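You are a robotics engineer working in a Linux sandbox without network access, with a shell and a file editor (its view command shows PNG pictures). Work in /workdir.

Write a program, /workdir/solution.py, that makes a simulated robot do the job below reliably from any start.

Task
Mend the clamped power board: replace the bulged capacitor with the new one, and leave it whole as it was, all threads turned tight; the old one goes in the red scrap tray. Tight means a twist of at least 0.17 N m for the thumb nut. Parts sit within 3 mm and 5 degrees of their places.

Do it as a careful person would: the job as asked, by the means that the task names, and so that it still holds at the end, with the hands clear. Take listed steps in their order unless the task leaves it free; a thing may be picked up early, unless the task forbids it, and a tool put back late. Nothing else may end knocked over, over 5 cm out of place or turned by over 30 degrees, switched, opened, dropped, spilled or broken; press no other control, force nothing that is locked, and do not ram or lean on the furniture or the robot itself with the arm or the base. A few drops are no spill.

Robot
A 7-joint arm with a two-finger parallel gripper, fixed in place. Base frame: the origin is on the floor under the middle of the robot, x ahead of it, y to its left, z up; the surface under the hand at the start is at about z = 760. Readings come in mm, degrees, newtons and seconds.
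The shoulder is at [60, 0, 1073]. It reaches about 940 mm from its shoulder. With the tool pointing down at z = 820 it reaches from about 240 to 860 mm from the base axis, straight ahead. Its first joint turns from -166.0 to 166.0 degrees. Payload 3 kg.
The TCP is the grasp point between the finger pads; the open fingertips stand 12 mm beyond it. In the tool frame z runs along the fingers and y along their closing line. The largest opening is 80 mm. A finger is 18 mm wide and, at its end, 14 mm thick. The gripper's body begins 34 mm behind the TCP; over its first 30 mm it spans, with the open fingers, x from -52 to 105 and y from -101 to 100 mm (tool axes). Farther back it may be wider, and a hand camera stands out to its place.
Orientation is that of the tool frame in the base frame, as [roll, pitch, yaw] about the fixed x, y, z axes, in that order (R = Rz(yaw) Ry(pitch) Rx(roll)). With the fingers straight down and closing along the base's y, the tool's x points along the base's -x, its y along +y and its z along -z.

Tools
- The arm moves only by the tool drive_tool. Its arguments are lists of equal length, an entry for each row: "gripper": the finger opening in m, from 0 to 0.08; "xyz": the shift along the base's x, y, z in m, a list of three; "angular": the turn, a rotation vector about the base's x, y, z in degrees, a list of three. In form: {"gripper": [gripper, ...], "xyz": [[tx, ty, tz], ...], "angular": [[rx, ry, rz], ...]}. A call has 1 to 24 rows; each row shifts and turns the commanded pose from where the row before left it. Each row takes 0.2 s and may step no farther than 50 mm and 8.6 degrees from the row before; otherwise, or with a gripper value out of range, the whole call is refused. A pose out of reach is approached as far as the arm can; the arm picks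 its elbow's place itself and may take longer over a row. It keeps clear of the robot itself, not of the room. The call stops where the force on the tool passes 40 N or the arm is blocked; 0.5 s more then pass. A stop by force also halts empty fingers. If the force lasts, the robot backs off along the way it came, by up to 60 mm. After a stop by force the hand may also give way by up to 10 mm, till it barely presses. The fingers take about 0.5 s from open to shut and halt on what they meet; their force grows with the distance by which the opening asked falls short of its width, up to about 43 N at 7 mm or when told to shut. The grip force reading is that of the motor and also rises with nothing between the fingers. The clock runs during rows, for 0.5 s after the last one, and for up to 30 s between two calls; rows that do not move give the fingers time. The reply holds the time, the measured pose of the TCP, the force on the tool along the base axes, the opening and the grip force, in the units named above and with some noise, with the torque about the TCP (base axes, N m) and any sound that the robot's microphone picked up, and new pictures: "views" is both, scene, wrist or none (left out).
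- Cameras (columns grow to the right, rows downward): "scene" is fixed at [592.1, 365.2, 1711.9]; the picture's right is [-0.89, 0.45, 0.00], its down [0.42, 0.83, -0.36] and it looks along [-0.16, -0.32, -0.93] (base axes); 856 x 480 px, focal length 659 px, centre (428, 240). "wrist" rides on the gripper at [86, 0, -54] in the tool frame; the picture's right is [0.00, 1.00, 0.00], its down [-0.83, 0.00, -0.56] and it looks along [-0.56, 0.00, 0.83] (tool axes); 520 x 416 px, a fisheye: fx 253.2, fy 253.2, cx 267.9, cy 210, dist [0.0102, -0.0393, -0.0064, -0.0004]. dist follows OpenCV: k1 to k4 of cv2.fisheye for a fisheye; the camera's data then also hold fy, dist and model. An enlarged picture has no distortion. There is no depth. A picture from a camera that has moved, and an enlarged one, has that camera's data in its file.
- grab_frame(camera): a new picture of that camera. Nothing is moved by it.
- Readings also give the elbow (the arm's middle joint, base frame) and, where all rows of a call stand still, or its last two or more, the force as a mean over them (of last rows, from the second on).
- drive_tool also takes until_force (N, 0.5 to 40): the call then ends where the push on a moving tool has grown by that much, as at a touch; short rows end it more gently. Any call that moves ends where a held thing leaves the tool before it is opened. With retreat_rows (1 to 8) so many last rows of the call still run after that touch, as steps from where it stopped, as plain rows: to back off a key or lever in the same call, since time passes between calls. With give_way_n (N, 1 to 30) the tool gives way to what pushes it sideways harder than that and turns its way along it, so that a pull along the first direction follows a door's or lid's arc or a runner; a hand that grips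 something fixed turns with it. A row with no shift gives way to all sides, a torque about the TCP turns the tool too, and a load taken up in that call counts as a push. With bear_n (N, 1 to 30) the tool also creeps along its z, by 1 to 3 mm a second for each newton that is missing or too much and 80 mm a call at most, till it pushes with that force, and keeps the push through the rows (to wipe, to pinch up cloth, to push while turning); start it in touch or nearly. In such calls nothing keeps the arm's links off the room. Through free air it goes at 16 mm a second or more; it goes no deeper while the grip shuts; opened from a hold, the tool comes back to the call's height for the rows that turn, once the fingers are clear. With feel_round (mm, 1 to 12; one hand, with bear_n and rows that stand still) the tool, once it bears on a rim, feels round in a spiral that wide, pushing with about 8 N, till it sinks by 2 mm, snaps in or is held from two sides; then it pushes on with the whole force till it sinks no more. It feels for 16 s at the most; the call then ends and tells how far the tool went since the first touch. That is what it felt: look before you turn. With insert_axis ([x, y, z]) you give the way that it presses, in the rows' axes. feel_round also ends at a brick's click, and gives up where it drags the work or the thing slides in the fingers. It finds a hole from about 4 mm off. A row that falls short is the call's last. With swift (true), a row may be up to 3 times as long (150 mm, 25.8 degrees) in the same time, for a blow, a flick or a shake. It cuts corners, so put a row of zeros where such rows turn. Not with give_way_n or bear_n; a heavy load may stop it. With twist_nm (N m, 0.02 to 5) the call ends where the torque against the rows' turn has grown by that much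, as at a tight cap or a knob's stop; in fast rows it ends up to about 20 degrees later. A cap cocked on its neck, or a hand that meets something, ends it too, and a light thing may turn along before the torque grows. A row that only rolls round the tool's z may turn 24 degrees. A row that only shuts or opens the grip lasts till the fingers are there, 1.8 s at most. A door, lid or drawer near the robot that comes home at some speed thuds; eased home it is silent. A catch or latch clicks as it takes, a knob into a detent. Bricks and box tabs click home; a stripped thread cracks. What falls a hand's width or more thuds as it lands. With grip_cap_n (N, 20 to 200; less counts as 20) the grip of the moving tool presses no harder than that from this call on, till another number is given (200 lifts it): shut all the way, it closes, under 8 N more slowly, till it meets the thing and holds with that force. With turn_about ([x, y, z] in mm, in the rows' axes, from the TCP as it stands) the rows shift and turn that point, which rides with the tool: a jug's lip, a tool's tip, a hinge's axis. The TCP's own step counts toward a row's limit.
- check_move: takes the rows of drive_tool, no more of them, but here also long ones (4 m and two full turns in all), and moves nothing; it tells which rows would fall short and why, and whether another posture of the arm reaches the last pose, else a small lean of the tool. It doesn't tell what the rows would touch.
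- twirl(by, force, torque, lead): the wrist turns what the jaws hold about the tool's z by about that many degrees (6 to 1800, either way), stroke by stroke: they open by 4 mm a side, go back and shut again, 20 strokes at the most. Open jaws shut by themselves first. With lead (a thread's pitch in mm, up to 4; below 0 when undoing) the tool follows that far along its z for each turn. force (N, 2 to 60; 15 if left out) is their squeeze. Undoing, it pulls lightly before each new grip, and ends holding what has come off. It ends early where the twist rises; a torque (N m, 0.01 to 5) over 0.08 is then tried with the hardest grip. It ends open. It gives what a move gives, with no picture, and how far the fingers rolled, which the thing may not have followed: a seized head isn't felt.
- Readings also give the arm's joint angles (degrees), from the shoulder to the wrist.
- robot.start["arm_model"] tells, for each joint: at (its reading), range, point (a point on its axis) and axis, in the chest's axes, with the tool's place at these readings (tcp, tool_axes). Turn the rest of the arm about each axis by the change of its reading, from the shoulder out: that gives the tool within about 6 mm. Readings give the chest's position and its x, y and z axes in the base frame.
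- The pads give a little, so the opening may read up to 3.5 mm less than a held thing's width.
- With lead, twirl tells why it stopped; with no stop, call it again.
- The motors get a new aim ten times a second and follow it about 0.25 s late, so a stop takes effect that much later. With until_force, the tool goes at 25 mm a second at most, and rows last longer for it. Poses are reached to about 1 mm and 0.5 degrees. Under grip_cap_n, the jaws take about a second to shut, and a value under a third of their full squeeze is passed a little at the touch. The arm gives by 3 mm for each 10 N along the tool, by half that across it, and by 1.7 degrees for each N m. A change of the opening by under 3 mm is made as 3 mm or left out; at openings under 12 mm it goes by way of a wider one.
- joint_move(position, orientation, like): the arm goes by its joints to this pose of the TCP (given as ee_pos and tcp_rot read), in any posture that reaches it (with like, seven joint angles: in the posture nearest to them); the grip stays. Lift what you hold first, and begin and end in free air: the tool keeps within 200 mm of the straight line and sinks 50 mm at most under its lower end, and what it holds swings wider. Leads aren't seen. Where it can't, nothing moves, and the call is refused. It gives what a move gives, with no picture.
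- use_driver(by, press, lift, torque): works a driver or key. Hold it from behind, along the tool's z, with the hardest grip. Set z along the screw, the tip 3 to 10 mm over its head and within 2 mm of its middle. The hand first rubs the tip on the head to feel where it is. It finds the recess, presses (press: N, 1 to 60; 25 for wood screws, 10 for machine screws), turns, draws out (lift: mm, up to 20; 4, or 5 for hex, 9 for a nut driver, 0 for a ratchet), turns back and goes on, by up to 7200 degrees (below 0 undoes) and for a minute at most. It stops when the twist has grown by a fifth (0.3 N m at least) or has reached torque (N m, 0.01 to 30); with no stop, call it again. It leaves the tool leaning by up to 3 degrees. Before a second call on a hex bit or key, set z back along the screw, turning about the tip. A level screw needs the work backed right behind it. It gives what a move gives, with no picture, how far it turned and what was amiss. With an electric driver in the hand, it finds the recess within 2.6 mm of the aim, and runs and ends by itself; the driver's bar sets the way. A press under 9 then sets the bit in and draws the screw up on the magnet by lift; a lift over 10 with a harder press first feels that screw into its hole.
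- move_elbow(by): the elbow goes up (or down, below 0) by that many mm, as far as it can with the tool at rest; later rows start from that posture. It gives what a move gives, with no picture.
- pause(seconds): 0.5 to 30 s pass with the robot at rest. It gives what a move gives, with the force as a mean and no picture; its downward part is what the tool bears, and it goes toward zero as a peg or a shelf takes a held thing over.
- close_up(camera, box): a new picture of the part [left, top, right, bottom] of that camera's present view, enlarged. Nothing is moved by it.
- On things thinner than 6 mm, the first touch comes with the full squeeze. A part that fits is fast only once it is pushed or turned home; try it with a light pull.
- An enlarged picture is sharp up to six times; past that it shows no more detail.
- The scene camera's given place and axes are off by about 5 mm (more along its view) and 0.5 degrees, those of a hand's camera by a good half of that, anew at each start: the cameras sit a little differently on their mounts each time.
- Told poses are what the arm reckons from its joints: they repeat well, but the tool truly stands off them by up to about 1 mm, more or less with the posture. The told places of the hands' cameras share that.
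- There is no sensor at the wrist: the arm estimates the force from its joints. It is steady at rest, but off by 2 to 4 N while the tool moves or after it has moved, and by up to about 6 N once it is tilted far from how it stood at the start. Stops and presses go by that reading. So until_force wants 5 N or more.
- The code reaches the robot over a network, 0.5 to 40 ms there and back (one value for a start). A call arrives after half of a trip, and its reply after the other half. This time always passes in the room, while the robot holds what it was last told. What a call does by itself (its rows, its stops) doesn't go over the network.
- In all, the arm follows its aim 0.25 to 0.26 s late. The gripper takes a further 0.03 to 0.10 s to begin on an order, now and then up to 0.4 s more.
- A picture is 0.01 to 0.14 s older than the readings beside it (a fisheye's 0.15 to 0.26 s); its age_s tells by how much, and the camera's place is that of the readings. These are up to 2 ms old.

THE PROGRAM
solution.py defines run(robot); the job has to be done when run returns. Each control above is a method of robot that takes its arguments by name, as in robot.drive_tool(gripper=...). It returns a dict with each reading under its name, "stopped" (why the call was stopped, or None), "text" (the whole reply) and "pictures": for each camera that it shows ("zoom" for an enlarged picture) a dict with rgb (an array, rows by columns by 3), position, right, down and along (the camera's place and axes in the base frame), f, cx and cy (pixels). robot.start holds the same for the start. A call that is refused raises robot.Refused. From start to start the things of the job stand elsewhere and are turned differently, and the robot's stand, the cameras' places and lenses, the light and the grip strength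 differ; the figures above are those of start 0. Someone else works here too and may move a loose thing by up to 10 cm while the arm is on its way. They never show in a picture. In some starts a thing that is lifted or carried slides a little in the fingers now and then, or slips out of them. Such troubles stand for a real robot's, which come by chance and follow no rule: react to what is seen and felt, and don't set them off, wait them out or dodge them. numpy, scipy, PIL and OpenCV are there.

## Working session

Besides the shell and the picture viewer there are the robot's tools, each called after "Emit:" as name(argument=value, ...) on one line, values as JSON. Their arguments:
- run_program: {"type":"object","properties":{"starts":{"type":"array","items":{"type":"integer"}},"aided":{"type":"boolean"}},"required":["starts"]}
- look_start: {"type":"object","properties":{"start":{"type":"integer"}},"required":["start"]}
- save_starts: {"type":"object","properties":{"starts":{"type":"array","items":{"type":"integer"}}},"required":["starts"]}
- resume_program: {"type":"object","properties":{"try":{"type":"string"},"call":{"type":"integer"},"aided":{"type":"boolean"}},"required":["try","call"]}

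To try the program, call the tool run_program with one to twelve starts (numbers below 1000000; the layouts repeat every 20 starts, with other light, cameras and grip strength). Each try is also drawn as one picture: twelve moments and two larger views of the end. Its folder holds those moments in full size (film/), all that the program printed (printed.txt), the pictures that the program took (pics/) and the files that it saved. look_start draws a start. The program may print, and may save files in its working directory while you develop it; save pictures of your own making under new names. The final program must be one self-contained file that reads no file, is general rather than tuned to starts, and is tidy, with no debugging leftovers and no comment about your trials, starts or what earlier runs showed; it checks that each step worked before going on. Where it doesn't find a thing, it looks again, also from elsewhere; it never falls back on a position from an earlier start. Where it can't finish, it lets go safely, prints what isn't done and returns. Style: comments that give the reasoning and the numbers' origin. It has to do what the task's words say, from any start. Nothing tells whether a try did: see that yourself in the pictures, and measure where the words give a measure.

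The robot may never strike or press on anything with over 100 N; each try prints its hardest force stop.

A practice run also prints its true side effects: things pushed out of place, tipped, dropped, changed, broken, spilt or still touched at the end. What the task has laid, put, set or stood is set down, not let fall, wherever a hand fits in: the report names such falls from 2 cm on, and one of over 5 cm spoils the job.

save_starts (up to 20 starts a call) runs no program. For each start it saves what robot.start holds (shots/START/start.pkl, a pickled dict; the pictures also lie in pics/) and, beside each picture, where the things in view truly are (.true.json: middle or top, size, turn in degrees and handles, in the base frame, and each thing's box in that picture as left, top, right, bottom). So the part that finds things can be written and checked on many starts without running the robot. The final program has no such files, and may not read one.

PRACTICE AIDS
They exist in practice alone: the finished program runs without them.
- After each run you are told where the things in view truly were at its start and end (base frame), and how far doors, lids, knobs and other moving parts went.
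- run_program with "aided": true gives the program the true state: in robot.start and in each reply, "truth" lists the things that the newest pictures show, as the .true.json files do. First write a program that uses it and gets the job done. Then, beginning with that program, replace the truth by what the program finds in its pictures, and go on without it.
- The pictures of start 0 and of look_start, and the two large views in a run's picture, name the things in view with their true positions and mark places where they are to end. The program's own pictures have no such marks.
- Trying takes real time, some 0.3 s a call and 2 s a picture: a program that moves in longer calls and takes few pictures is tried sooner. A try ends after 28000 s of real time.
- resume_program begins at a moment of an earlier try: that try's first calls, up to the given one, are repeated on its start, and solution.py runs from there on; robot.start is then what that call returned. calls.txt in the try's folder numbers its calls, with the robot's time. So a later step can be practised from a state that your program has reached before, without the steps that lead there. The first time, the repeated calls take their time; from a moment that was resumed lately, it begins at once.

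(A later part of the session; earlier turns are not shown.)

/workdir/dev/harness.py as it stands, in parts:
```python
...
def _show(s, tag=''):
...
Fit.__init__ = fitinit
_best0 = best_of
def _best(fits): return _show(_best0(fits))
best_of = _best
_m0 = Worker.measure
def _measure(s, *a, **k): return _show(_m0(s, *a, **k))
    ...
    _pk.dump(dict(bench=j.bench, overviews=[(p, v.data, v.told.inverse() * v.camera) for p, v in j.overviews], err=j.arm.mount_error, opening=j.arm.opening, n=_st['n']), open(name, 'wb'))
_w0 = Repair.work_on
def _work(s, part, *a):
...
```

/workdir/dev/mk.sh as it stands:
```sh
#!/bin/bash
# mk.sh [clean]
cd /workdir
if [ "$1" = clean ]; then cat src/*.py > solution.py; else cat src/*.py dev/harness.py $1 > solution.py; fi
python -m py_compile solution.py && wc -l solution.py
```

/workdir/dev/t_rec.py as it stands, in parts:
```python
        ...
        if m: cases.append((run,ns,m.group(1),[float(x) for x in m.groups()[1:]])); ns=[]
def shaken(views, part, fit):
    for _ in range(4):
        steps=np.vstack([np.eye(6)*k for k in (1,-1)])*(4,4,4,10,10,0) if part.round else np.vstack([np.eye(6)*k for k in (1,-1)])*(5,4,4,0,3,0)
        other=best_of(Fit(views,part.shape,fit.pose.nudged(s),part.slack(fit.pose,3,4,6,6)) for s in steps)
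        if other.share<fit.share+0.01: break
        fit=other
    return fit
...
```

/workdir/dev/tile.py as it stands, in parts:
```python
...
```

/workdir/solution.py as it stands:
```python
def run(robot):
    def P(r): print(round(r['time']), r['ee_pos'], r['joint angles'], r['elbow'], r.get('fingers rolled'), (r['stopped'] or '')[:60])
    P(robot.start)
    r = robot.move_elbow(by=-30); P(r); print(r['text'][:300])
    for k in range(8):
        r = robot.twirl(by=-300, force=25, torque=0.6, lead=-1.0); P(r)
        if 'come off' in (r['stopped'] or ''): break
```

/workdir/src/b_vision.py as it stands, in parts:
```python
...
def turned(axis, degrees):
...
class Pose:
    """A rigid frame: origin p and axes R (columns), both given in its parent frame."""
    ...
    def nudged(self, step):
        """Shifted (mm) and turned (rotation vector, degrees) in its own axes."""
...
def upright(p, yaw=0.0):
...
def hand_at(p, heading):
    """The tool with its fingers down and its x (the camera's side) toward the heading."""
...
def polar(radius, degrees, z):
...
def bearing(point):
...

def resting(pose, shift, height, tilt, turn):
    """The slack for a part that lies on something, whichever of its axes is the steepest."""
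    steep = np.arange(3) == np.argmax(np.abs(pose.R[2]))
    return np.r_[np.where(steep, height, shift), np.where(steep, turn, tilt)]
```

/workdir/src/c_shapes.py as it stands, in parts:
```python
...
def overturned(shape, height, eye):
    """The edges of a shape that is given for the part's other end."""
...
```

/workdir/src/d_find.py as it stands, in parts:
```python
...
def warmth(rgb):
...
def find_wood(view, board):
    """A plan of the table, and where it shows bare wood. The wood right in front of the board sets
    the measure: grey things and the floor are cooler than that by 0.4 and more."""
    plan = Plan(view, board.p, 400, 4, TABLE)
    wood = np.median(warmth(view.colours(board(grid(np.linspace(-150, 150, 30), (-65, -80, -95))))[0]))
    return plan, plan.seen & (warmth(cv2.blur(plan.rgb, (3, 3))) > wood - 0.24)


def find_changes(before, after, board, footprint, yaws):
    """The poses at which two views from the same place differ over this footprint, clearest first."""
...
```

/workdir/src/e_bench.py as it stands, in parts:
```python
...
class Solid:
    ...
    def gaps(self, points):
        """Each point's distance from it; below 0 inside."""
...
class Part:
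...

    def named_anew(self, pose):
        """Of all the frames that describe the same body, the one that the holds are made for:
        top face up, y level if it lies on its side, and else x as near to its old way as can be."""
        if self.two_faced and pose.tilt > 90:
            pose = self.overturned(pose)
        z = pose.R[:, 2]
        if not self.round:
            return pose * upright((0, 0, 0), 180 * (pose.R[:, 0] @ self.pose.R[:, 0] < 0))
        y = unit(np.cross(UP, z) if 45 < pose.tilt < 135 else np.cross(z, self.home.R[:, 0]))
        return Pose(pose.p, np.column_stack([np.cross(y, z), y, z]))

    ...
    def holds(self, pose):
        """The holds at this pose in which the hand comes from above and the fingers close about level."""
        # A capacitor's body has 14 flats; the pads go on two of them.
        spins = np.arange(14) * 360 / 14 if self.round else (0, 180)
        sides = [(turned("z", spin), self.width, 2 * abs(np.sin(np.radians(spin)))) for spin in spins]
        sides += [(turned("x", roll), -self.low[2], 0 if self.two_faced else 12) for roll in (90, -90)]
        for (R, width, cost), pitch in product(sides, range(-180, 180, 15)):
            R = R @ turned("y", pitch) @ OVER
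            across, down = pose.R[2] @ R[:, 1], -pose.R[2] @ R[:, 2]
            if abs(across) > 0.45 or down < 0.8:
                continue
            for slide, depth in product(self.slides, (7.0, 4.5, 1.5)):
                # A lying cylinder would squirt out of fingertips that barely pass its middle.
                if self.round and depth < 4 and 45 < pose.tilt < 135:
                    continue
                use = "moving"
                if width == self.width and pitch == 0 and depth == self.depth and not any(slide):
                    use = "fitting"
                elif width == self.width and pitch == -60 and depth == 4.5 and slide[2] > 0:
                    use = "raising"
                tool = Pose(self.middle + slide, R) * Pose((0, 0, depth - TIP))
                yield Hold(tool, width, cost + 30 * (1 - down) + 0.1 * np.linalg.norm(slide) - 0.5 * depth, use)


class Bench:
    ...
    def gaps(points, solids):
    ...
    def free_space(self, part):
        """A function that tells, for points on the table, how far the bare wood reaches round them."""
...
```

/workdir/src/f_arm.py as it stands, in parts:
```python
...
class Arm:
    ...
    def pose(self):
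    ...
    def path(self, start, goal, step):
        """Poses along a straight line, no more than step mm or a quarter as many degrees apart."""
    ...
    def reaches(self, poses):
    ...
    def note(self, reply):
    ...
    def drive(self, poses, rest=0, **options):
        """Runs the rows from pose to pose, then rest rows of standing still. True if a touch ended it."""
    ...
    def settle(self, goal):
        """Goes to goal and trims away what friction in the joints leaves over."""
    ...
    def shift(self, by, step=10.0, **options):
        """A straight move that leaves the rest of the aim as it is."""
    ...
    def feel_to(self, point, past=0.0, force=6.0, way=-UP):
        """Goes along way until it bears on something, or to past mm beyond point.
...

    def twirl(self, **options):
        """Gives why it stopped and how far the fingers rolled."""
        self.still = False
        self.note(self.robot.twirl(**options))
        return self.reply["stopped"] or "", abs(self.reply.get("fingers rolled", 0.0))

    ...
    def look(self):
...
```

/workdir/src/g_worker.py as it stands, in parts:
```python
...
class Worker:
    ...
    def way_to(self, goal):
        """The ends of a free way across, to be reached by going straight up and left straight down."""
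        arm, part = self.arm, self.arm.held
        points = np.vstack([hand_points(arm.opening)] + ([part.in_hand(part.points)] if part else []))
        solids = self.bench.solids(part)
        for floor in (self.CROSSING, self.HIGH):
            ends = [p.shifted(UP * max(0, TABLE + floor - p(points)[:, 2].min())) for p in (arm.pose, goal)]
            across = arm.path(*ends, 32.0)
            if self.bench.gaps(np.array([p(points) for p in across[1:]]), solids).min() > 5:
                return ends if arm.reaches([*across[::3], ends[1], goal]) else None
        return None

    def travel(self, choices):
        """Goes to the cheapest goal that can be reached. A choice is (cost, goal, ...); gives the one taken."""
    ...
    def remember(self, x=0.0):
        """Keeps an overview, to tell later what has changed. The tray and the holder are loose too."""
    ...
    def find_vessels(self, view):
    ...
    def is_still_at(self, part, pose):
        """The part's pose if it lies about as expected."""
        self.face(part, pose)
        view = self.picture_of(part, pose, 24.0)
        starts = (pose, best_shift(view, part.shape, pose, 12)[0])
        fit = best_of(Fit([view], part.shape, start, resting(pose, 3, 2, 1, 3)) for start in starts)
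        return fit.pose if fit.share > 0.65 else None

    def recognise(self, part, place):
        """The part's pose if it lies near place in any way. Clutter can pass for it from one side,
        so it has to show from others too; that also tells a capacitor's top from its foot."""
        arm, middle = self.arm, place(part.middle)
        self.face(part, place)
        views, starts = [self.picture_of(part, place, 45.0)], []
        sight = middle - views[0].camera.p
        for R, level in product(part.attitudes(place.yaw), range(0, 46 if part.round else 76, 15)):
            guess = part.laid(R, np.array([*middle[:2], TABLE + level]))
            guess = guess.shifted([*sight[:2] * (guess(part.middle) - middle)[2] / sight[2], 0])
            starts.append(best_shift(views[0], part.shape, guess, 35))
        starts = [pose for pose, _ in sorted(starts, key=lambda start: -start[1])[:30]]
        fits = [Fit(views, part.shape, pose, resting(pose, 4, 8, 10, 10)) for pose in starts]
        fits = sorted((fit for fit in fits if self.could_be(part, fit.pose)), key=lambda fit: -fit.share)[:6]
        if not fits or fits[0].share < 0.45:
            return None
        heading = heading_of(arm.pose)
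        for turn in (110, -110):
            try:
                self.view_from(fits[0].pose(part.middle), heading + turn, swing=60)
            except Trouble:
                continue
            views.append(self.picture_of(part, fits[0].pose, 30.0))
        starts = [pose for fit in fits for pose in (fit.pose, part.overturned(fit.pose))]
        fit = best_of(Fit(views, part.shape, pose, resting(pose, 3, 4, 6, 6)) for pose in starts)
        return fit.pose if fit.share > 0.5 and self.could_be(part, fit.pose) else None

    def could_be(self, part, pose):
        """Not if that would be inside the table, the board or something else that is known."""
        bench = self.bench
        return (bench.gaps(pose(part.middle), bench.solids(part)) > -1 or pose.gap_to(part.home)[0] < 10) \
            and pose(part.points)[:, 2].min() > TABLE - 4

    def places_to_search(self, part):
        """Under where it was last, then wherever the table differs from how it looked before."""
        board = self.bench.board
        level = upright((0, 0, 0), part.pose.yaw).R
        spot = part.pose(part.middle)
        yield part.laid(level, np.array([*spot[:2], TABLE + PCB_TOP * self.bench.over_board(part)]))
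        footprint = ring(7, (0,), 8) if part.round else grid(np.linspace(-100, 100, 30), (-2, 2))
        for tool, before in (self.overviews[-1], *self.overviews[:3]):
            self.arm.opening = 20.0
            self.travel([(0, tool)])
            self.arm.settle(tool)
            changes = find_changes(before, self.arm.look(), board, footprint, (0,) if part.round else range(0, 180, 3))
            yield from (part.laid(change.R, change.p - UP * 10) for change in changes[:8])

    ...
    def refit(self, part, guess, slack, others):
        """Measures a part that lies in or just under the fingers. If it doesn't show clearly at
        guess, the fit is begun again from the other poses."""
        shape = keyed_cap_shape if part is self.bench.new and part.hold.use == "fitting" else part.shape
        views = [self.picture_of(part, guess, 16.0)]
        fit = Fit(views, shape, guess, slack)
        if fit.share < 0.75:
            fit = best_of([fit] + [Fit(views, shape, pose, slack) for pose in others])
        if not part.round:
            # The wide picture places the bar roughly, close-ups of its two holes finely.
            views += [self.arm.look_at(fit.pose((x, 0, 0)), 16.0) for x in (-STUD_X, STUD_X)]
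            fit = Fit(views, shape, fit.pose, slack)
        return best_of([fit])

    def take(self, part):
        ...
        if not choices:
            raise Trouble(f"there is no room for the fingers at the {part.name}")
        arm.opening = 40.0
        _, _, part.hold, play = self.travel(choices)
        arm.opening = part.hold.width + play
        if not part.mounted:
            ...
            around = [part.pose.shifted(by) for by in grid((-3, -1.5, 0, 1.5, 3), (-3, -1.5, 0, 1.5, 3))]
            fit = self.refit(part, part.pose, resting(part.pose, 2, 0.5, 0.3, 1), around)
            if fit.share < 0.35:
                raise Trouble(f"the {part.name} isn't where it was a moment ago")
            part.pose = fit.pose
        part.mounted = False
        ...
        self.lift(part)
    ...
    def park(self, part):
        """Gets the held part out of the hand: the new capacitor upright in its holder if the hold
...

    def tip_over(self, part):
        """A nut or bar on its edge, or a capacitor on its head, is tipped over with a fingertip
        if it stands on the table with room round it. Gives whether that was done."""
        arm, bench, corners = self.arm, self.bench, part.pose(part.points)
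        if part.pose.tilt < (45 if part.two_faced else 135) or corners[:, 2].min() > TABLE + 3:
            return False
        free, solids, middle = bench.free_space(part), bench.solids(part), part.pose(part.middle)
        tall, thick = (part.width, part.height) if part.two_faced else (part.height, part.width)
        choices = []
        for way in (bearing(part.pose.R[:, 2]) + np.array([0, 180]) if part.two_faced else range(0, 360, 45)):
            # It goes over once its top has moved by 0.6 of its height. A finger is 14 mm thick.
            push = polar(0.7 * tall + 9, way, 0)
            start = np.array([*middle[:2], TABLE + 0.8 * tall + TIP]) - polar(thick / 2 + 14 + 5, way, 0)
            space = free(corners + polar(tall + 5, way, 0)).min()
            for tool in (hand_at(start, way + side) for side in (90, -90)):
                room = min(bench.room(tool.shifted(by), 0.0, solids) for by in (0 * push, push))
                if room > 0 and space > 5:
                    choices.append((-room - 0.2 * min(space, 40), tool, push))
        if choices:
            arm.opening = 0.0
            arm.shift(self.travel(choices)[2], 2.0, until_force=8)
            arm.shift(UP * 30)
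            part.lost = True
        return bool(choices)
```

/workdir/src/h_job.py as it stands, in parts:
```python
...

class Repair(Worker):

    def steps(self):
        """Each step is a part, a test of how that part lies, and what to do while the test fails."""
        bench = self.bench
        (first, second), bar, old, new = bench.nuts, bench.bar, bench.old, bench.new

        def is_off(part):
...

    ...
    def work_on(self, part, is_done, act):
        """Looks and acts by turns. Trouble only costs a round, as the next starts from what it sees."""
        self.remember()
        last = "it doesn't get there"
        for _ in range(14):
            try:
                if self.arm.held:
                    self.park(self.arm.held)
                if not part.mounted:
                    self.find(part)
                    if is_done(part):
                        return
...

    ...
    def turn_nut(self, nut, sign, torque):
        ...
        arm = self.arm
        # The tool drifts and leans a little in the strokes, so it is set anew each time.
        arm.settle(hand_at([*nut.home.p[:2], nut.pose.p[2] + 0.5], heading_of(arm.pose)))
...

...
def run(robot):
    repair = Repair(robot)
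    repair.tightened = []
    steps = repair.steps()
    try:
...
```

```bash
cd /workdir; cat > dev/ed.py <<'E'
def sub(f, a, b):
    f='/workdir/src/'+f
    import glob; f=glob.glob(f+'*')[0]
    s=open(f).read(); assert s.count(a)==1,(f,a[:60],s.count(a)); open(f,'w').write(s.replace(a,b))
def between(f, a, b, new):
    import glob; f=glob.glob('/workdir/src/'+f+'*')[0]
    s=open(f).read(); assert s.count(a)==1,(f,a,s.count(a)); i=s.index(a); j=s.index(b,i) if b else len(s)
    open(f,'w').write(s[:i]+new+s[j:])
E
python - <<'E'
exec(open('/workdir/dev/ed.py').read())
between('b_','\n\ndef resting',None,'')
sub('e_','''    def named_anew(self''','''    def fit(self, views, pose, shift, height, tilt, turn, **options):
        """Fits its shape as it lies on something, with this slack along and about the level and the
        upright ways. The bar lies on one of its faces, so its roll is left as it is."""
        steep = np.arange(3) == np.argmax(np.abs(pose.R[2]))
        slack = np.r_[np.where(steep, height, shift), np.where(steep, turn, tilt) * (self.round, 1, 1)]
        return Fit(views, self.shape, pose, slack, **options)

    def shaken(self, views, fit):
        """A fit can catch on the wrong one of two near edges. It is begun again from a little
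        way off to each side, for as long as that makes it better."""
        steps = np.diag((4, 4, 4, 10, 10, 0) if self.round else (5, 4, 4, 0, 3, 0))
        for _ in range(4):
            other = best_of(self.fit(views, fit.pose.nudged(step), 3, 4, 6, 6) for step in (*steps, *-steps))
            if other.share < fit.share + 0.01:
                break
            fit = other
        return fit

    def named_anew(self''')
sub('e_','''                tool = Pose(self.middle + slide, R) * Pose((0, 0, depth - TIP))
''','''                # The hand stands a little toward the camera, which then sees the bar's nearer hole.
                tool = Pose(self.middle + slide, R) * Pose((0 if self.round else 5, 0, depth - TIP))
''')
sub('d_','''    the measure: grey things and the floor are cooler than that by 0.4 and more."""''','''    the measure: grey things and the floor are cooler than that by 0.4 and more, and paper is
    so bright that it has no colour left."""''')
sub('d_','''    return plan, plan.seen & (warmth(cv2.blur(plan.rgb, (3, 3))) > wood - 0.24)''','''    rgb = cv2.blur(plan.rgb, (3, 3))
    return plan, plan.seen & (warmth(rgb) > wood - 0.24) & (rgb.min(axis=2) < 205)''')
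sub('g_','''                return ends if arm.reaches([*across[::3], ends[1], goal]) else None
''','''                down = self.bench.gaps(np.array([p(HAND) for p in arm.path(ends[1], goal, 15.0)]), solids)
                return ends if down.min() > 1.5 and arm.reaches([*across[::3], ends[1], goal]) else None
''')
sub('g_','''best_of(Fit([view], part.shape, start, resting(pose, 3, 2, 1, 3)) for start in starts)''','''best_of(part.fit([view], start, 3, 2, 1, 3) for start in starts)''')
sub('g_','''[Fit(views, part.shape, pose, resting(pose, 4, 8, 10, 10)) for pose in starts]''','''[part.fit(views, pose, 4, 8, 10, 10) for pose in starts]''')
between('g_','''        starts = [pose for fit in fits for pose in (fit.pose, part.overturned(fit.pose))]''','''    def could_be''','''        starts = [fit.pose for fit in fits] + [part.overturned(fit.pose) for fit in fits if not part.two_faced]
        fits = [part.fit(views, pose, 3, 4, 6, 6, reaches=(28, 20, 14, 10, 7, 5, 3, 3, 2)) for pose in starts]
        fit = best_of(part.shaken(views, fit) for fit in sorted(fits, key=lambda fit: -fit.share)[:4])
        # Clutter gets up to half of an outline right, a part itself two thirds and more.
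        return fit.pose if fit.share > 0.57 and self.could_be(part, fit.pose) else None

''')
sub('g_','''            changes = find_changes(before, self.arm.look(), board, footprint, (0,) if part.round else range(0, 180, 3))
''','''            view = self.arm.look()
            self.find_vessels(view)
            changes = find_changes(before, view, board, footprint, (0,) if part.round else range(0, 180, 3))
''')
sub('g_','''            fit = Fit(views, shape, fit.pose, slack)
        return best_of([fit])''','''            fit.pose = Fit(views, shape, fit.pose, slack).pose
        return best_of([fit])''')
sub('g_','''resting(part.pose, 2, 0.5, 0.3, 1), around)
            if fit.share < 0.35:''','''part.slack(part.pose, 2, 0.5, 0.3, 1), around)
            if fit.share < 0.45:''')
between('e_','    def fit(self, views','    def shaken','''    def slack(self, pose, shift, height, tilt, turn):
        """A fit's slack as it lies on something, whichever of its axes is the steepest.
        The bar lies on one of its faces, so its roll is left as it is."""
        steep = np.arange(3) == np.argmax(np.abs(pose.R[2]))
        return np.r_[np.where(steep, height, shift), np.where(steep, turn, tilt) * (self.round, 1, 1)]

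    def fit(self, views, pose, *slack, **options):
        return Fit(views, self.shape, pose, self.slack(pose, *slack), **options)

''')
between('g_','    def tip_over',None,'''    def tip_over(self, part):
        """A nut or bar on its edge, or a capacitor on its head, is tipped over if it stands on the
        table with room round it. Pushed from the side it would only slide, so the fingertips press
        on the last 4 mm of its top and draw that over its foot. Gives whether that was done."""
        arm, bench, corners = self.arm, self.bench, part.pose(part.points)
        if part.pose.tilt < (45 if part.two_faced else 135) or corners[:, 2].min() > TABLE + 3:
            return False
        free, solids, middle = bench.free_space(part), bench.solids(part), part.pose(part.middle)
        tall, thick = (part.width, part.height) if part.two_faced else (part.height, part.width)
        choices = []
        for way in (bearing(part.pose.R[:, 2]) + np.array([0, 180]) if part.two_faced else range(0, 360, 45)):
            foot = upright([*middle[:2], TABLE], way) * Pose((thick / 2, 0, 0))
            # Each of the parts falls at 30 to 35 degrees. A fingertip's edge is 9 mm from the tool's axis.
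            swing = [foot(turned("y", angle) @ (-4, 0, tall) + (9, 0, TIP)) for angle in range(0, 43, 6)]
            space = min(free(corners + polar(reach, way, 0)).min() for reach in (-tall, tall + 5))
            for heading in (way, way + 180):
                room = min(bench.room(hand_at(point, heading), 0.0, solids) for point in swing[::7])
                if room > 0 and space > 5:
                    choices.append((-room - 0.2 * min(space, 40), hand_at(swing[0] + UP * 8, heading), swing))
        if choices:
            arm.opening = 0.0
            _, over, swing = self.travel(choices)
            arm.settle(over)
            if arm.feel_to(swing[0], past=4.0, force=5.0) < 3:
                # 2 mm past the touch, the arm presses with about 7 N.
                arm.drive([Pose(swing[0] + UP * 2), *map(Pose, swing)], rest=1)
            arm.shift(UP * 30)
            part.lost = True
        return bool(choices)
''')
sub('f_','''    def twirl(self, **options):''','''    def free_shoulder(self):
        """With the upper arm upright, the first and third joints line up. In a twirl they would whip
        round against each other and jerk the hand sideways, so the elbow is swung out first."""
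        if abs(self.reply["joint angles"][1]) < 15:
            self.note(self.robot.move_elbow(by=-30))

    def twirl(self, **options):''')
sub('h_','''        # The tool drifts and leans''','''        arm.free_shoulder()
        # The tool drifts and leans''')
sub('h_','''class Repair(Worker):

''','''class Repair(Worker):

    def __init__(self, robot):
        super().__init__(robot)
        self.tightened = []

''')
sub('h_','''    repair.tightened = []
''','')
sub('h_','''        self.remember()
        last = "it doesn't get there"
        for _ in range(14):
            try:
                if self.arm.held:
                    self.park(self.arm.held)
''','''        last = "it doesn't get there"
        for attempt in range(14):
            try:
                if self.arm.held:
                    self.park(self.arm.held)
                if attempt == 0:
                    self.remember()
''')
s=open('/workdir/dev/harness.py').read()
s=s.replace('''_best0 = best_of
def _best(fits): return _show(_best0(fits))''','''_best0 = best_of
def _best(fits):
    f = _best0(fits)
    return f if _tb.extract_stack()[-2].name == 'shaken' else _show(f)''')
s=s.replace('''_w0 = Repair.work_on''','''_fw0 = find_wood
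def find_wood(view, board):
    plan, wood = _fw0(view, board); im = plan.rgb[::-1, :, ::-1].copy(); im2 = im.copy(); im2[~wood[::-1]] = (255, 0, 255)
    cv2.imwrite('wood.png', np.hstack([im, im2])); return plan, wood
_w0 = Repair.work_on''')
open('/workdir/dev/harness.py','w').write(s)
E
cat > dev/sum.sh <<'E'
#!/bin/bash
# sum.sh run-prefix : troubles and recognitions per try
for r in /workdir/runs/$1*; do echo "== $(basename $r) $(tail -1 $r/printed.txt | cut -c1-100) $(tail -1 $r/log.txt | grep -o 'spot.*')"; grep -n "TROUBLE\|REFUSED\|>> recognise\|>> tip_over True\|passed its limit\|INJECT${2:+\\|$2}" $r/log.txt | cut -c1-${W:-170} | head -${N:-14}; done
E
chmod +x dev/sum.sh; dev/mk.sh
```

```text
1622 solution.py
```

Emit:
run_program(starts=[8,6,11,14], aided=true)

```text
start 8: the program ran to its end; ended at 1178 s after 420 calls; force stops 0; side effects: none; picture: runs/034_start8/film.png
truly, at the start (base frame, mm): hold-down bar middle [510.0, -170.0, 830.0], turned -90.0 degrees; new capacitor middle [438.0, -371.0, 785.0], turned -83.0 degrees; thumb nut middle [510.0, -76.0, 841.0], turned -90.0 degrees; thumb nut middle [510.0, -264.0, 841.0], turned -90.0 degrees; bulged capacitor middle [510.0, -170.0, 806.0], turned -90.0 degrees; scrap top [530.0, 55.0, 764.0], turned -90.0 degrees; red scrap tray middle [530.0, 55.0, 775.0], turned -90.0 degrees
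truly, at the end (base frame, mm): hold-down bar middle [510.0, -169.0, 830.0], turned -90.0 degrees; new capacitor middle [510.0, -170.0, 806.0], turned -90.0 degrees; thumb nut middle [510.0, -76.0, 841.0], turned 61.0 degrees; thumb nut middle [510.0, -264.0, 841.0], turned -134.0 degrees; bulged capacitor middle [502.0, 55.0, 776.0], turned -90.0 degrees; scrap top [530.0, 55.0, 764.0], turned -90.0 degrees; red scrap tray middle [530.0, 55.0, 775.0], turned -90.0 degrees; small parts cabinet middle [755.0, -60.0, 884.0], turned 90.0 degrees
[ WARN:0@25.415] global loadsave.cpp:1063 imwrite_ Unsupported depth image for selected encoder is fallbacked to CV_8U.
The board is mended.

start 6: the program ran to its end; ended at 1210 s after 412 calls; force stops 0; side effects: none; picture: runs/034_start6/film.png
truly, at the start (base frame, mm): hold-down bar middle [410.0, 240.0, 830.0], turned -45.0 degrees; new capacitor middle [559.0, 41.0, 785.0], turned -41.0 degrees; thumb nut middle [344.0, 307.0, 841.0], turned -45.0 degrees; thumb nut middle [477.0, 174.0, 841.0], turned -45.0 degrees; bulged capacitor middle [410.0, 240.0, 806.0], turned -45.0 degrees; scrap top [265.0, 414.0, 764.0], turned -45.0 degrees; capacitor holder middle [559.0, 41.0, 768.0], turned -41.0 degrees
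truly, at the end (base frame, mm): hold-down bar middle [411.0, 240.0, 830.0], turned -45.0 degrees; new capacitor middle [410.0, 240.0, 806.0], turned -45.0 degrees; thumb nut middle [344.0, 307.0, 841.0], turned -80.0 degrees; thumb nut middle [477.0, 174.0, 841.0], turned -154.0 degrees; bulged capacitor middle [254.0, 399.0, 776.0], turned -45.0 degrees; scrap top [265.0, 414.0, 764.0], turned -45.0 degrees; red scrap tray middle [265.0, 414.0, 775.0], turned -45.0 degrees; small parts cabinet middle [506.0, 491.0, 884.0], turned 135.0 degrees
[ WARN:0@27.790] global loadsave.cpp:1063 imwrite_ Unsupported depth image for selected encoder is fallbacked to CV_8U.
The board is mended.

start 11: the program ran to its end; ended at 1223 s after 434 calls; force stops 1, the hardest at 40 N; side effects: none; picture: runs/034_start11/film.png
truly, at the start (base frame, mm): hold-down bar middle [410.0, -220.0, 830.0], turned -90.0 degrees; new capacitor middle [369.0, -445.0, 785.0], turned -67.0 degrees; thumb nut middle [410.0, -126.0, 841.0], turned -90.0 degrees; thumb nut middle [410.0, -314.0, 841.0], turned -90.0 degrees; bulged capacitor middle [410.0, -220.0, 806.0], turned -90.0 degrees; scrap top [430.0, 5.0, 764.0], turned -90.0 degrees; red scrap tray middle [430.0, 5.0, 775.0], turned -90.0 degrees; small parts cabinet middle [655.0, -110.0, 884.0], turned 90.0 degrees
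truly, at the end (base frame, mm): hold-down bar middle [410.0, -221.0, 830.0], turned -90.0 degrees; new capacitor middle [410.0, -220.0, 806.0], turned -90.0 degrees; thumb nut middle [410.0, -126.0, 841.0], turned 59.0 degrees; thumb nut middle [410.0, -314.0, 841.0], turned 146.0 degrees; bulged capacitor middle [409.0, 4.0, 776.0], turned -90.0 degrees; scrap top [430.0, 5.0, 764.0], turned -90.0 degrees; red scrap tray middle [430.0, 5.0, 775.0], turned -90.0 degrees; small parts cabinet middle [655.0, -110.0, 884.0], turned 90.0 degrees
[ WARN:0@26.231] global loadsave.cpp:1063 imwrite_ Unsupported depth image for selected encoder is fallbacked to CV_8U.
The board is mended.

start 14: the program ran to its end; ended at 1178 s after 417 calls; force stops 0; side effects: none; picture: runs/034_start14/film.png
truly, at the start (base frame, mm): hold-down bar middle [410.0, -170.0, 830.0], turned -90.0 degrees; new capacitor middle [432.0, -356.0, 785.0], turned -103.0 degrees; thumb nut middle [410.0, -76.0, 841.0], turned -90.0 degrees; thumb nut middle [410.0, -264.0, 841.0], turned -90.0 degrees; bulged capacitor middle [410.0, -170.0, 806.0], turned -90.0 degrees; scrap top [430.0, 55.0, 764.0], turned -90.0 degrees; capacitor holder middle [432.0, -356.0, 768.0], turned -103.0 degrees
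truly, at the end (base frame, mm): hold-down bar middle [410.0, -170.0, 830.0], turned -90.0 degrees; new capacitor middle [410.0, -170.0, 806.0], turned -90.0 degrees; thumb nut middle [410.0, -76.0, 841.0], turned 70.0 degrees; thumb nut middle [410.0, -264.0, 841.0], turned -64.0 degrees; bulged capacitor middle [410.0, 57.0, 776.0], turned -90.0 degrees; scrap top [430.0, 55.0, 764.0], turned -90.0 degrees; red scrap tray middle [430.0, 55.0, 775.0], turned -90.0 degrees; small parts cabinet middle [655.0, -60.0, 884.0], turned 90.0 degrees
[ WARN:0@26.119] global loadsave.cpp:1063 imwrite_ Unsupported depth image for selected encoder is fallbacked to CV_8U.
The board is mended.
```

```bash
cd /workdir; dev/mk.sh clean; cp solution.py dev/sol_034.py; sed -i 's/np.hstack(\[im, im2\]))/np.hstack([im, im2]).astype(np.uint8))/' dev/harness.py; dev/sum.sh 034; grep -h "twirl" runs/034_start11/log.txt | sed 's/F \[.*q7//' | cut -c1-200; python dev/tile.py dev/t.png 2 800 runs/034*/wood.png
```

```text
1519 solution.py
== 034_start11 The board is mended. spot (160.0 -115.0 8.0|0.0 r0.0 p0.0) cpu 75.218743356
221:    >> recognise bulged capacitor at (-226.1 21.9 40.9|0.1 r0.0 p0.0) -> (-223.4 -20.7 15.2|tilt 90 z->-89.9 x->94.6) cpu 15.5
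507:395 t1122 twirl<turn_nut<screw_on (-92.8 -0.2 88.6|157.6 r0.0 p-0.2) F [4.0, 1.9, -2.2] w 21.8 23.8 q7 [49.4, -2.4, -70.8, 161.3, -6.1, 19.6, 96.7] {'fingers rolled':
551:    >> recognise bulged capacitor at (-223.4 -0.2 40.9|90.1 r0.0 p0.0) -> (-224.2 -20.5 17.4|tilt 86 z->-89.6 x->-89.5) cpu 19.2
== 034_start14 The board is mended. spot (140.0 -95.0 8.0|0.0 r0.0 p0.0) cpu 60.647327643
226:    >> recognise bulged capacitor at (-224.1 22.2 41.1|0.1 r0.0 p0.0) -> (-226.5 16.2 14.4|tilt 94 z->89.3 x->-91.2) cpu 20.8
== 034_start6 The board is mended. spot (-180.0 -95.0 8.0|0.0 r0.0 p0.0) cpu 59.2796324
222:    >> recognise bulged capacitor at (-224.7 22.5 41.2|-0.1 r0.0 p0.0) -> (-222.7 17.3 15.0|tilt 95 z->90.7 x->-90.3) cpu 17.7
== 034_start8 The board is mended. spot (-160.0 -100.0 8.0|0.0 r0.0 p0.0) cpu 74.439383216
220:    >> recognise bulged capacitor at (-224.9 24.2 40.8|0.1 r0.0 p0.0) -> (-224.3 -27.1 15.9|tilt 90 z->-89.3 x->-63.6) cpu 16.0
543:    >> recognise bulged capacitor at (-224.5 -6.7 40.8|-89.3 r0.0 p0.0) -> (-224.4 -27.1 15.5|tilt 90 z->-89.6 x->162.7) cpu 15.0
60 t123 twirl<turn_nut<unscrew<take_off (94.3 0.6 92.6|90.2 r-0.3 p-0.7)  [55.8, -55.2, -101.3, 137.5, -72.0, 57.4, -175.7] {'fingers rolled': -900.0} 
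64 t198 twirl<turn_nut<unscrew<take_off (94.2 -0.1 94.1|90.7 r-0.8 p0.1)  [56.0, -54.8, -100.9, 137.5, -72.1, 58.2, -175.8] {'fingers rolled': -900.0} 
69 t233 twirl<turn_nut<unscrew<take_off (94.9 -0.5 99.4|100.5 r0.1 p0.3)  [55.3, -56.1, -99.7, 137.1, -71.3, 60.1, -186.3] {'fingers rolled': -370.0} it has come off its thread and is still held
93 t334 twirl<turn_nut<unscrew<take_off (-93.6 0.0 92.6|90.3 r-0.7 p-0.2)  [62.1, -38.1, -93.7, 155.9, -66.3, 42.9, -154.4] {'fingers rolled': -900.0} 
97 t409 twirl<turn_nut<unscrew<take_off (-93.8 0.2 94.6|90.6 r-0.7 p0.5)  [62.2, -32.5, -92.8, 156.3, -60.3, 39.3, -158.2] {'fingers rolled': -900.0} 
103 t445 twirl<turn_nut<unscrew<take_off (-93.5 0.3 100.5|131.0 r-0.4 p-0.4)  [59.8, -37.8, -91.3, 156.3, -64.0, 42.7, -197.0] {'fingers rolled': -400.0} it has come off its thread and is still held
320 t800 twirl<turn_nut<screw_on (94.5 0.8 92.0|-91.0 r0.8 p-0.2)  [62.0, -38.3, -108.4, 138.8, -59.0, 44.2, -0.4] {'fingers rolled': 900.0} 
326 t865 twirl<turn_nut<screw_on (94.4 1.0 88.2|-91.3 r-0.2 p-0.8)  [62.9, -39.2, -109.1, 138.0, -58.4, 45.2, -0.6] {'fingers rolled': 900.0} 
330 t904 twirl<turn_nut<screw_on (94.2 0.5 87.6|-53.3 r0.0 p-0.7)  [60.3, -44.7, -106.3, 137.8, -64.4, 49.4, -35.1] {'fingers rolled': 378.0} the twist at the wrist rose to the torque asked for
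336 t921 twirl<turn_nut<screw_on (94.3 0.4 88.5|-56.1 r-0.1 p-0.0)  [60.0, -44.5, -106.3, 137.9, -63.6, 48.7, -33.2] {'fingers rolled': 1.0} the twist at the wrist rose to the torque asked for
382 t1029 twirl<turn_nut<screw_on (-93.4 0.0 92.8|-90.5 r0.4 p0.3)  [12.4, -2.1, -32.9, 161.6, -4.2, 19.7, -16.1] {'fingers rolled': 900.0} 
388 t1096 twirl<turn_nut<screw_on (-93.1 0.7 89.9|-92.0 r-0.8 p0.5)  [14.5, -1.3, -34.7, 161.4, 0.4, 19.5, -18.7] {'fingers rolled': 900.0} 
395 t1122 twirl<turn_nut<screw_on (-92.8 -0.2 88.6|157.6 r0.0 p-0.2)  [49.4, -2.4, -70.8, 161.3, -6.1, 19.6, 96.7] {'fingers rolled': 241.0} the force on the tool passed its limit at 40 N (the reading
400 t1159 twirl<turn_nut<screw_on (-94.0 0.8 88.8|-54.5 r-0.1 p-0.3)  [64.6, -26.8, -95.2, 156.8, -55.2, 33.6, -16.6] {'fingers rolled': 184.0} the twist at the wrist rose to the torque asked for
406 t1176 twirl<turn_nut<screw_on (-93.3 -0.2 89.0|-54.8 r-0.0 p0.2)  [64.0, -26.6, -95.0, 157.2, -54.9, 32.8, -16.8] {'fingers rolled': 0.0} the twist at the wrist rose to the torque asked for
```

View /workdir/dev/t.png

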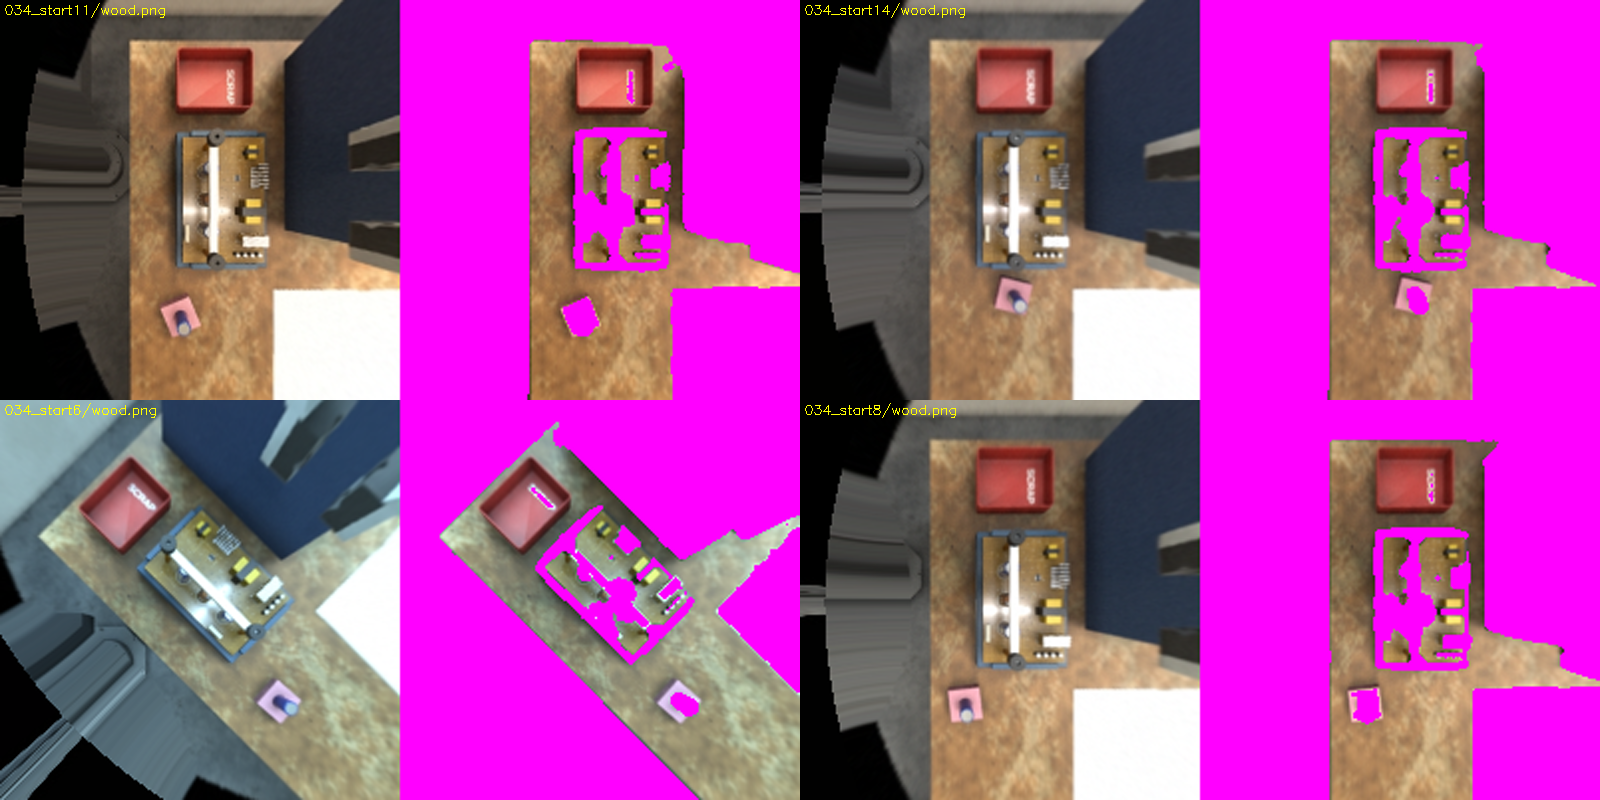

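```bash
cd /workdir; dev/mk.sh
```

```text
1622 solution.py
```

Emit:
run_program(starts=[100,101,102,103,104,105,107,109], aided=true)

```text
start 100: the program ran to its end; ended at 1302 s after 437 calls; force stops 0; side effects: none; picture: runs/035_start100/film.png
truly, at the start (base frame, mm): hold-down bar middle [552.0, 99.0, 830.0], turned -45.0 degrees; new capacitor middle [749.0, 28.0, 785.0], turned -72.0 degrees; thumb nut middle [485.0, 165.0, 841.0], turned -45.0 degrees; thumb nut middle [618.0, 33.0, 841.0], turned -45.0 degrees; bulged capacitor middle [552.0, 99.0, 806.0], turned -45.0 degrees; scrap top [407.0, 272.0, 764.0], turned -45.0 degrees; red scrap tray middle [407.0, 272.0, 775.0], turned -45.0 degrees; small parts cabinet middle [647.0, 350.0, 884.0], turned 135.0 degrees
truly, at the end (base frame, mm): hold-down bar middle [552.0, 98.0, 830.0], turned -45.0 degrees; new capacitor middle [552.0, 99.0, 806.0], turned -45.0 degrees; thumb nut middle [485.0, 165.0, 841.0], turned 71.0 degrees; thumb nut middle [618.0, 33.0, 841.0], turned -67.0 degrees; bulged capacitor middle [386.0, 251.0, 776.0], turned -45.0 degrees; scrap top [407.0, 272.0, 764.0], turned -45.0 degrees; red scrap tray middle [407.0, 272.0, 775.0], turned -45.0 degrees; small parts cabinet middle [647.0, 350.0, 884.0], turned 135.0 degrees
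The board is mended.

start 101: the program ran to its end; ended at 1422 s after 452 calls; force stops 0; side effects: none; picture: runs/035_start101/film.png
truly, at the start (base frame, mm): hold-down bar middle [220.0, 410.0, 830.0], turned 0.0 degrees; new capacitor middle [476.0, 484.0, 785.0], turned 16.0 degrees; thumb nut middle [126.0, 410.0, 841.0], turned 0.0 degrees; thumb nut middle [314.0, 410.0, 841.0], turned 0.0 degrees; bulged capacitor middle [220.0, 410.0, 806.0], turned 0.0 degrees; scrap top [-5.0, 430.0, 764.0], turned 0.0 degrees; red scrap tray middle [-5.0, 430.0, 775.0], turned 0.0 degrees; small parts cabinet middle [110.0, 655.0, 884.0], turned 180.0 degrees
truly, at the end (base frame, mm): hold-down bar middle [221.0, 410.0, 830.0], turned 0.0 degrees; new capacitor middle [220.0, 410.0, 806.0], turned 0.0 degrees; thumb nut middle [126.0, 410.0, 841.0], turned 123.0 degrees; thumb nut middle [314.0, 410.0, 841.0], turned -92.0 degrees; bulged capacitor middle [-3.0, 407.0, 776.0], turned 0.0 degrees; scrap top [-5.0, 430.0, 764.0], turned 0.0 degrees; red scrap tray middle [-5.0, 430.0, 775.0], turned 0.0 degrees; small parts cabinet middle [110.0, 655.0, 884.0], turned 180.0 degrees
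Trying again: the bar slipped out of the fingers.
The board is mended.

start 102: the program ran to its end; ended at 1289 s after 448 calls; force stops 0; side effects: none; picture: runs/035_start102/film.png
truly, at the start (base frame, mm): hold-down bar middle [587.0, 205.0, 830.0], turned -45.0 degrees; new capacitor middle [781.0, 34.0, 785.0], turned -30.0 degrees; thumb nut middle [520.0, 272.0, 841.0], turned -45.0 degrees; thumb nut middle [653.0, 139.0, 841.0], turned -45.0 degrees; bulged capacitor middle [587.0, 205.0, 806.0], turned -45.0 degrees; scrap top [442.0, 378.0, 764.0], turned -45.0 degrees; red scrap tray middle [442.0, 378.0, 775.0], turned -45.0 degrees
truly, at the end (base frame, mm): hold-down bar middle [587.0, 205.0, 830.0], turned -45.0 degrees; new capacitor middle [587.0, 205.0, 806.0], turned -45.0 degrees; thumb nut middle [520.0, 272.0, 841.0], turned 53.0 degrees; thumb nut middle [653.0, 139.0, 841.0], turned 124.0 degrees; bulged capacitor middle [445.0, 383.0, 776.0], turned -50.0 degrees; scrap top [442.0, 378.0, 764.0], turned -45.0 degrees; small drawer marked SALVAGE middle [608.0, 540.0, 967.0], slid to 0.0 (shut 0.0, open 110.0); red scrap tray middle [442.0, 378.0, 775.0], turned -45.0 degrees; small drawer marked CELLS middle [608.0, 540.0, 911.0], slid to 0.0 (shut 0.0, open 110.0); small drawer marked FEET middle [687.0, 461.0, 967.0], slid to 0.0 (shut 0.0, open 110.0); small parts cabinet middle [682.0, 456.0, 884.0], turned 135.0 degrees
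truly, parts that move: small drawer marked FEET slides from 0 (shut) to 110 (open) mm: 0 at the start, 0 to 0 on the way, 0 at the end; small drawer marked SALVAGE slides from 0 (shut) to 110 (open) mm: 0 at the start, 0 to 0 on the way, 0 at the end; small drawer marked CELLS slides from 0 (shut) to 110 (open) mm: 0 at the start, 0 to 0 on the way, 0 at the end
Trying again: the bulged capacitor slipped out of the fingers.
The board is mended.

start 103: the program ran to its end; ended at 1183 s after 419 calls; force stops 0; side effects: none; picture: runs/035_start103/film.png
truly, at the start (base frame, mm): hold-down bar middle [481.0, 311.0, 830.0], turned -45.0 degrees; new capacitor middle [668.0, 221.0, 785.0], turned -57.0 degrees; thumb nut middle [414.0, 378.0, 841.0], turned -45.0 degrees; thumb nut middle [547.0, 245.0, 841.0], turned -45.0 degrees; bulged capacitor middle [481.0, 311.0, 806.0], turned -45.0 degrees; scrap top [336.0, 484.0, 764.0], turned -45.0 degrees; red scrap tray middle [336.0, 484.0, 775.0], turned -45.0 degrees
truly, at the end (base frame, mm): hold-down bar middle [481.0, 310.0, 830.0], turned -45.0 degrees; new capacitor middle [481.0, 311.0, 806.0], turned -45.0 degrees; thumb nut middle [414.0, 378.0, 841.0], turned 112.0 degrees; thumb nut middle [547.0, 245.0, 841.0], turned -140.0 degrees; bulged capacitor middle [323.0, 468.0, 776.0], turned -45.0 degrees; scrap top [336.0, 484.0, 764.0], turned -45.0 degrees; red scrap tray middle [336.0, 484.0, 775.0], turned -45.0 degrees; small parts cabinet middle [576.0, 562.0, 884.0], turned 135.0 degrees
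The board is mended.

start 104: the program ran to its end; ended at 3056 s after 1497 calls; force stops 0; side effects: none; picture: runs/035_start104/film.png
truly, at the start (base frame, mm): hold-down bar middle [410.0, -170.0, 830.0], turned -90.0 degrees; new capacitor middle [428.0, -414.0, 785.0], turned -68.0 degrees; thumb nut middle [410.0, -76.0, 841.0], turned -90.0 degrees; thumb nut middle [410.0, -264.0, 841.0], turned -90.0 degrees; bulged capacitor middle [410.0, -170.0, 806.0], turned -90.0 degrees; scrap top [430.0, 55.0, 764.0], turned -90.0 degrees; small parts cabinet middle [655.0, -60.0, 884.0], turned 90.0 degrees; red scrap tray middle [430.0, 55.0, 775.0], turned -90.0 degrees
truly, at the end (base frame, mm): hold-down bar middle [410.0, -170.0, 830.0], turned -90.0 degrees; new capacitor middle [410.0, -170.0, 806.0], turned -90.0 degrees; thumb nut middle [303.0, -246.0, 767.0], turned 83.0 degrees; thumb nut middle [410.0, -264.0, 841.0], turned 131.0 degrees; bulged capacitor middle [405.0, 52.0, 776.0], turned -89.0 degrees; scrap top [430.0, 55.0, 764.0], turned -90.0 degrees; small parts cabinet middle [655.0, -60.0, 884.0], turned 90.0 degrees; red scrap tray middle [430.0, 55.0, 775.0], turned -90.0 degrees; capacitor holder middle [428.0, -414.0, 768.0], turned -68.0 degrees
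Trying again: the thumb nut isn't where it was a moment ago.
Trying again: the thumb nut isn't to be found.
Trying again: the thumb nut isn't to be found.
Trying again: the thumb nut isn't to be found.
Trying again: the thumb nut isn't to be found.
Trying again: the thumb nut isn't to be found.
Trying again: the thumb nut isn't to be found.
Trying again: the thumb nut isn't to be found.
Trying again: the thumb nut isn't to be found.
Trying again: the thumb nut isn't to be found.
Trying again: the thumb nut isn't to be found.
Trying again: the thumb nut isn't to be found.
Trying again: the thumb nut isn't to be found.
Trying again: the thumb nut isn't to be found.
Stopped: the thumb nut isn't to be found. Not done: tighten the second nut; see that the bulged capacitor is still in the tray.

start 105: the program ran to its end; ended at 1241 s after 456 calls; force stops 0; side effects: none; picture: runs/035_start105/film.png
truly, at the start (base frame, mm): hold-down bar middle [481.0, 240.0, 830.0], turned -45.0 degrees; new capacitor middle [631.0, 102.0, 785.0], turned -50.0 degrees; thumb nut middle [414.0, 307.0, 841.0], turned -45.0 degrees; thumb nut middle [547.0, 174.0, 841.0], turned -45.0 degrees; bulged capacitor middle [481.0, 240.0, 806.0], turned -45.0 degrees; scrap top [336.0, 414.0, 764.0], turned -45.0 degrees; small drawer marked RESISTORS middle [661.0, 417.0, 967.0], slid to 0.0 (shut 0.0, open 110.0); small drawer marked FEET middle [581.0, 496.0, 967.0], slid to 0.0 (shut 0.0, open 110.0); capacitor holder middle [631.0, 102.0, 768.0], turned -50.0 degrees; small drawer marked LENSES middle [581.0, 496.0, 911.0], slid to 0.0 (shut 0.0, open 110.0); small drawer marked SALVAGE middle [502.0, 576.0, 967.0], slid to 0.0 (shut 0.0, open 110.0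); small parts cabinet middle [576.0, 491.0, 884.0], turned 135.0 degrees; red scrap tray middle [336.0, 414.0, 775.0], turned -45.0 degrees; small drawer marked SPACERS middle [581.0, 496.0, 855.0], slid to 0.0 (shut 0.0, open 110.0)
truly, at the end (base frame, mm): hold-down bar middle [481.0, 241.0, 830.0], turned -45.0 degrees; new capacitor middle [481.0, 241.0, 806.0], turned -45.0 degrees; thumb nut middle [414.0, 307.0, 841.0], turned 108.0 degrees; thumb nut middle [547.0, 174.0, 841.0], turned -112.0 degrees; bulged capacitor middle [325.0, 400.0, 776.0], turned -45.0 degrees; scrap top [336.0, 414.0, 764.0], turned -45.0 degrees; red scrap tray middle [336.0, 414.0, 775.0], turned -45.0 degrees; small drawer marked SALVAGE middle [502.0, 576.0, 967.0], slid to 0.0 (shut 0.0, open 110.0); small drawer marked CELLS middle [502.0, 576.0, 911.0], slid to 0.0 (shut 0.0, open 110.0); small drawer marked FEET middle [581.0, 496.0, 967.0], slid to 0.0 (shut 0.0, open 110.0); small drawer marked LENSES middle [581.0, 496.0, 911.0], slid to 0.0 (shut 0.0, open 110.0); small drawer marked DUDS middle [502.0, 576.0, 855.0], slid to 0.0 (shut 0.0, open 110.0); small parts cabinet middle [576.0, 491.0, 884.0], turned 135.0 degrees; small drawer marked SPACERS middle [581.0, 496.0, 855.0], slid to 0.0 (shut 0.0, open 110.0); small drawer marked CAPS 35V middle [502.0, 576.0, 799.0], slid to 0.0 (shut 0.0, open 110.0); small drawer marked RESISTORS middle [661.0, 417.0, 967.0], slid to 0.0 (shut 0.0, open 110.0)
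truly, parts that move: small drawer marked RESISTORS slides from 0 (shut) to 110 (open) mm: 0 at the start, 0 to 0 on the way, 0 at the end; small drawer marked FEET slides from 0 (shut) to 110 (open) mm: 0 at the start, 0 to 0 on the way, 0 at the end; small drawer marked LENSES slides from 0 (shut) to 110 (open) mm: 0 at the start, 0 to 0 on the way, 0 at the end; small drawer marked SALVAGE slides from 0 (shut) to 110 (open) mm: 0 at the start, 0 to 0 on the way, 0 at the end; small drawer marked SPACERS slides from 0 (shut) to 110 (open) mm: 0 at the start, 0 to 0 on the way, 0 at the end; small drawer marked CELLS slides from 0 (shut) to 110 (open) mm: 0 at the start, 0 to 0 on the way, 0 at the end; small drawer marked CLIPS slides from 0 (shut) to 110 (open) mm: 0 at the start, 0 to 0 on the way, 0 at the end; small drawer marked DUDS slides from 0 (shut) to 110 (open) mm: 0 at the start, 0 to 0 on the way, 0 at the end
Trying again: the new capacitor slipped out of the fingers.
The board is mended.

start 107: the program ran to its end; ended at 1379 s after 493 calls; force stops 0; side effects: none; picture: runs/035_start107/film.png
truly, at the start (base frame, mm): hold-down bar middle [516.0, 276.0, 830.0], turned -45.0 degrees; new capacitor middle [686.0, 142.0, 785.0], turned -38.0 degrees; thumb nut middle [450.0, 342.0, 841.0], turned -45.0 degrees; thumb nut middle [583.0, 209.0, 841.0], turned -45.0 degrees; bulged capacitor middle [516.0, 276.0, 806.0], turned -45.0 degrees; scrap top [371.0, 449.0, 764.0], turned -45.0 degrees; capacitor holder middle [686.0, 142.0, 768.0], turned -38.0 degrees; red scrap tray middle [371.0, 449.0, 775.0], turned -45.0 degrees
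truly, at the end (base frame, mm): hold-down bar middle [516.0, 276.0, 830.0], turned -45.0 degrees; new capacitor middle [516.0, 276.0, 806.0], turned -45.0 degrees; thumb nut middle [450.0, 342.0, 841.0], turned -115.0 degrees; thumb nut middle [583.0, 209.0, 841.0], turned 24.0 degrees; bulged capacitor middle [357.0, 432.0, 776.0], turned -45.0 degrees; scrap top [371.0, 449.0, 764.0], turned -45.0 degrees; red scrap tray middle [371.0, 449.0, 775.0], turned -45.0 degrees; small parts cabinet middle [612.0, 527.0, 884.0], turned 135.0 degrees
Trying again: the bar doesn't show in the fingers as it should.
Trying again: there is no room for the fingers at the bar.
The board is mended.

start 109: the program ran to its end; ended at 1159 s after 415 calls; force stops 0; side effects: none; picture: runs/035_start109/film.png
truly, at the start (base frame, mm): hold-down bar middle [552.0, 170.0, 830.0], turned -45.0 degrees; new capacitor middle [757.0, 26.0, 785.0], turned -67.0 degrees; thumb nut middle [485.0, 236.0, 841.0], turned -45.0 degrees; thumb nut middle [618.0, 103.0, 841.0], turned -45.0 degrees; bulged capacitor middle [552.0, 170.0, 806.0], turned -45.0 degrees; scrap top [407.0, 343.0, 764.0], turned -45.0 degrees; capacitor holder middle [757.0, 26.0, 768.0], turned -67.0 degrees
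truly, at the end (base frame, mm): hold-down bar middle [552.0, 170.0, 830.0], turned -45.0 degrees; new capacitor middle [552.0, 170.0, 806.0], turned -45.0 degrees; thumb nut middle [485.0, 236.0, 841.0], turned 69.0 degrees; thumb nut middle [618.0, 103.0, 841.0], turned 0.0 degrees; bulged capacitor middle [394.0, 326.0, 776.0], turned -45.0 degrees; scrap top [407.0, 343.0, 764.0], turned -45.0 degrees; red scrap tray middle [407.0, 343.0, 775.0], turned -45.0 degrees; small parts cabinet middle [647.0, 421.0, 884.0], turned 135.0 degrees
The board is mended.
```

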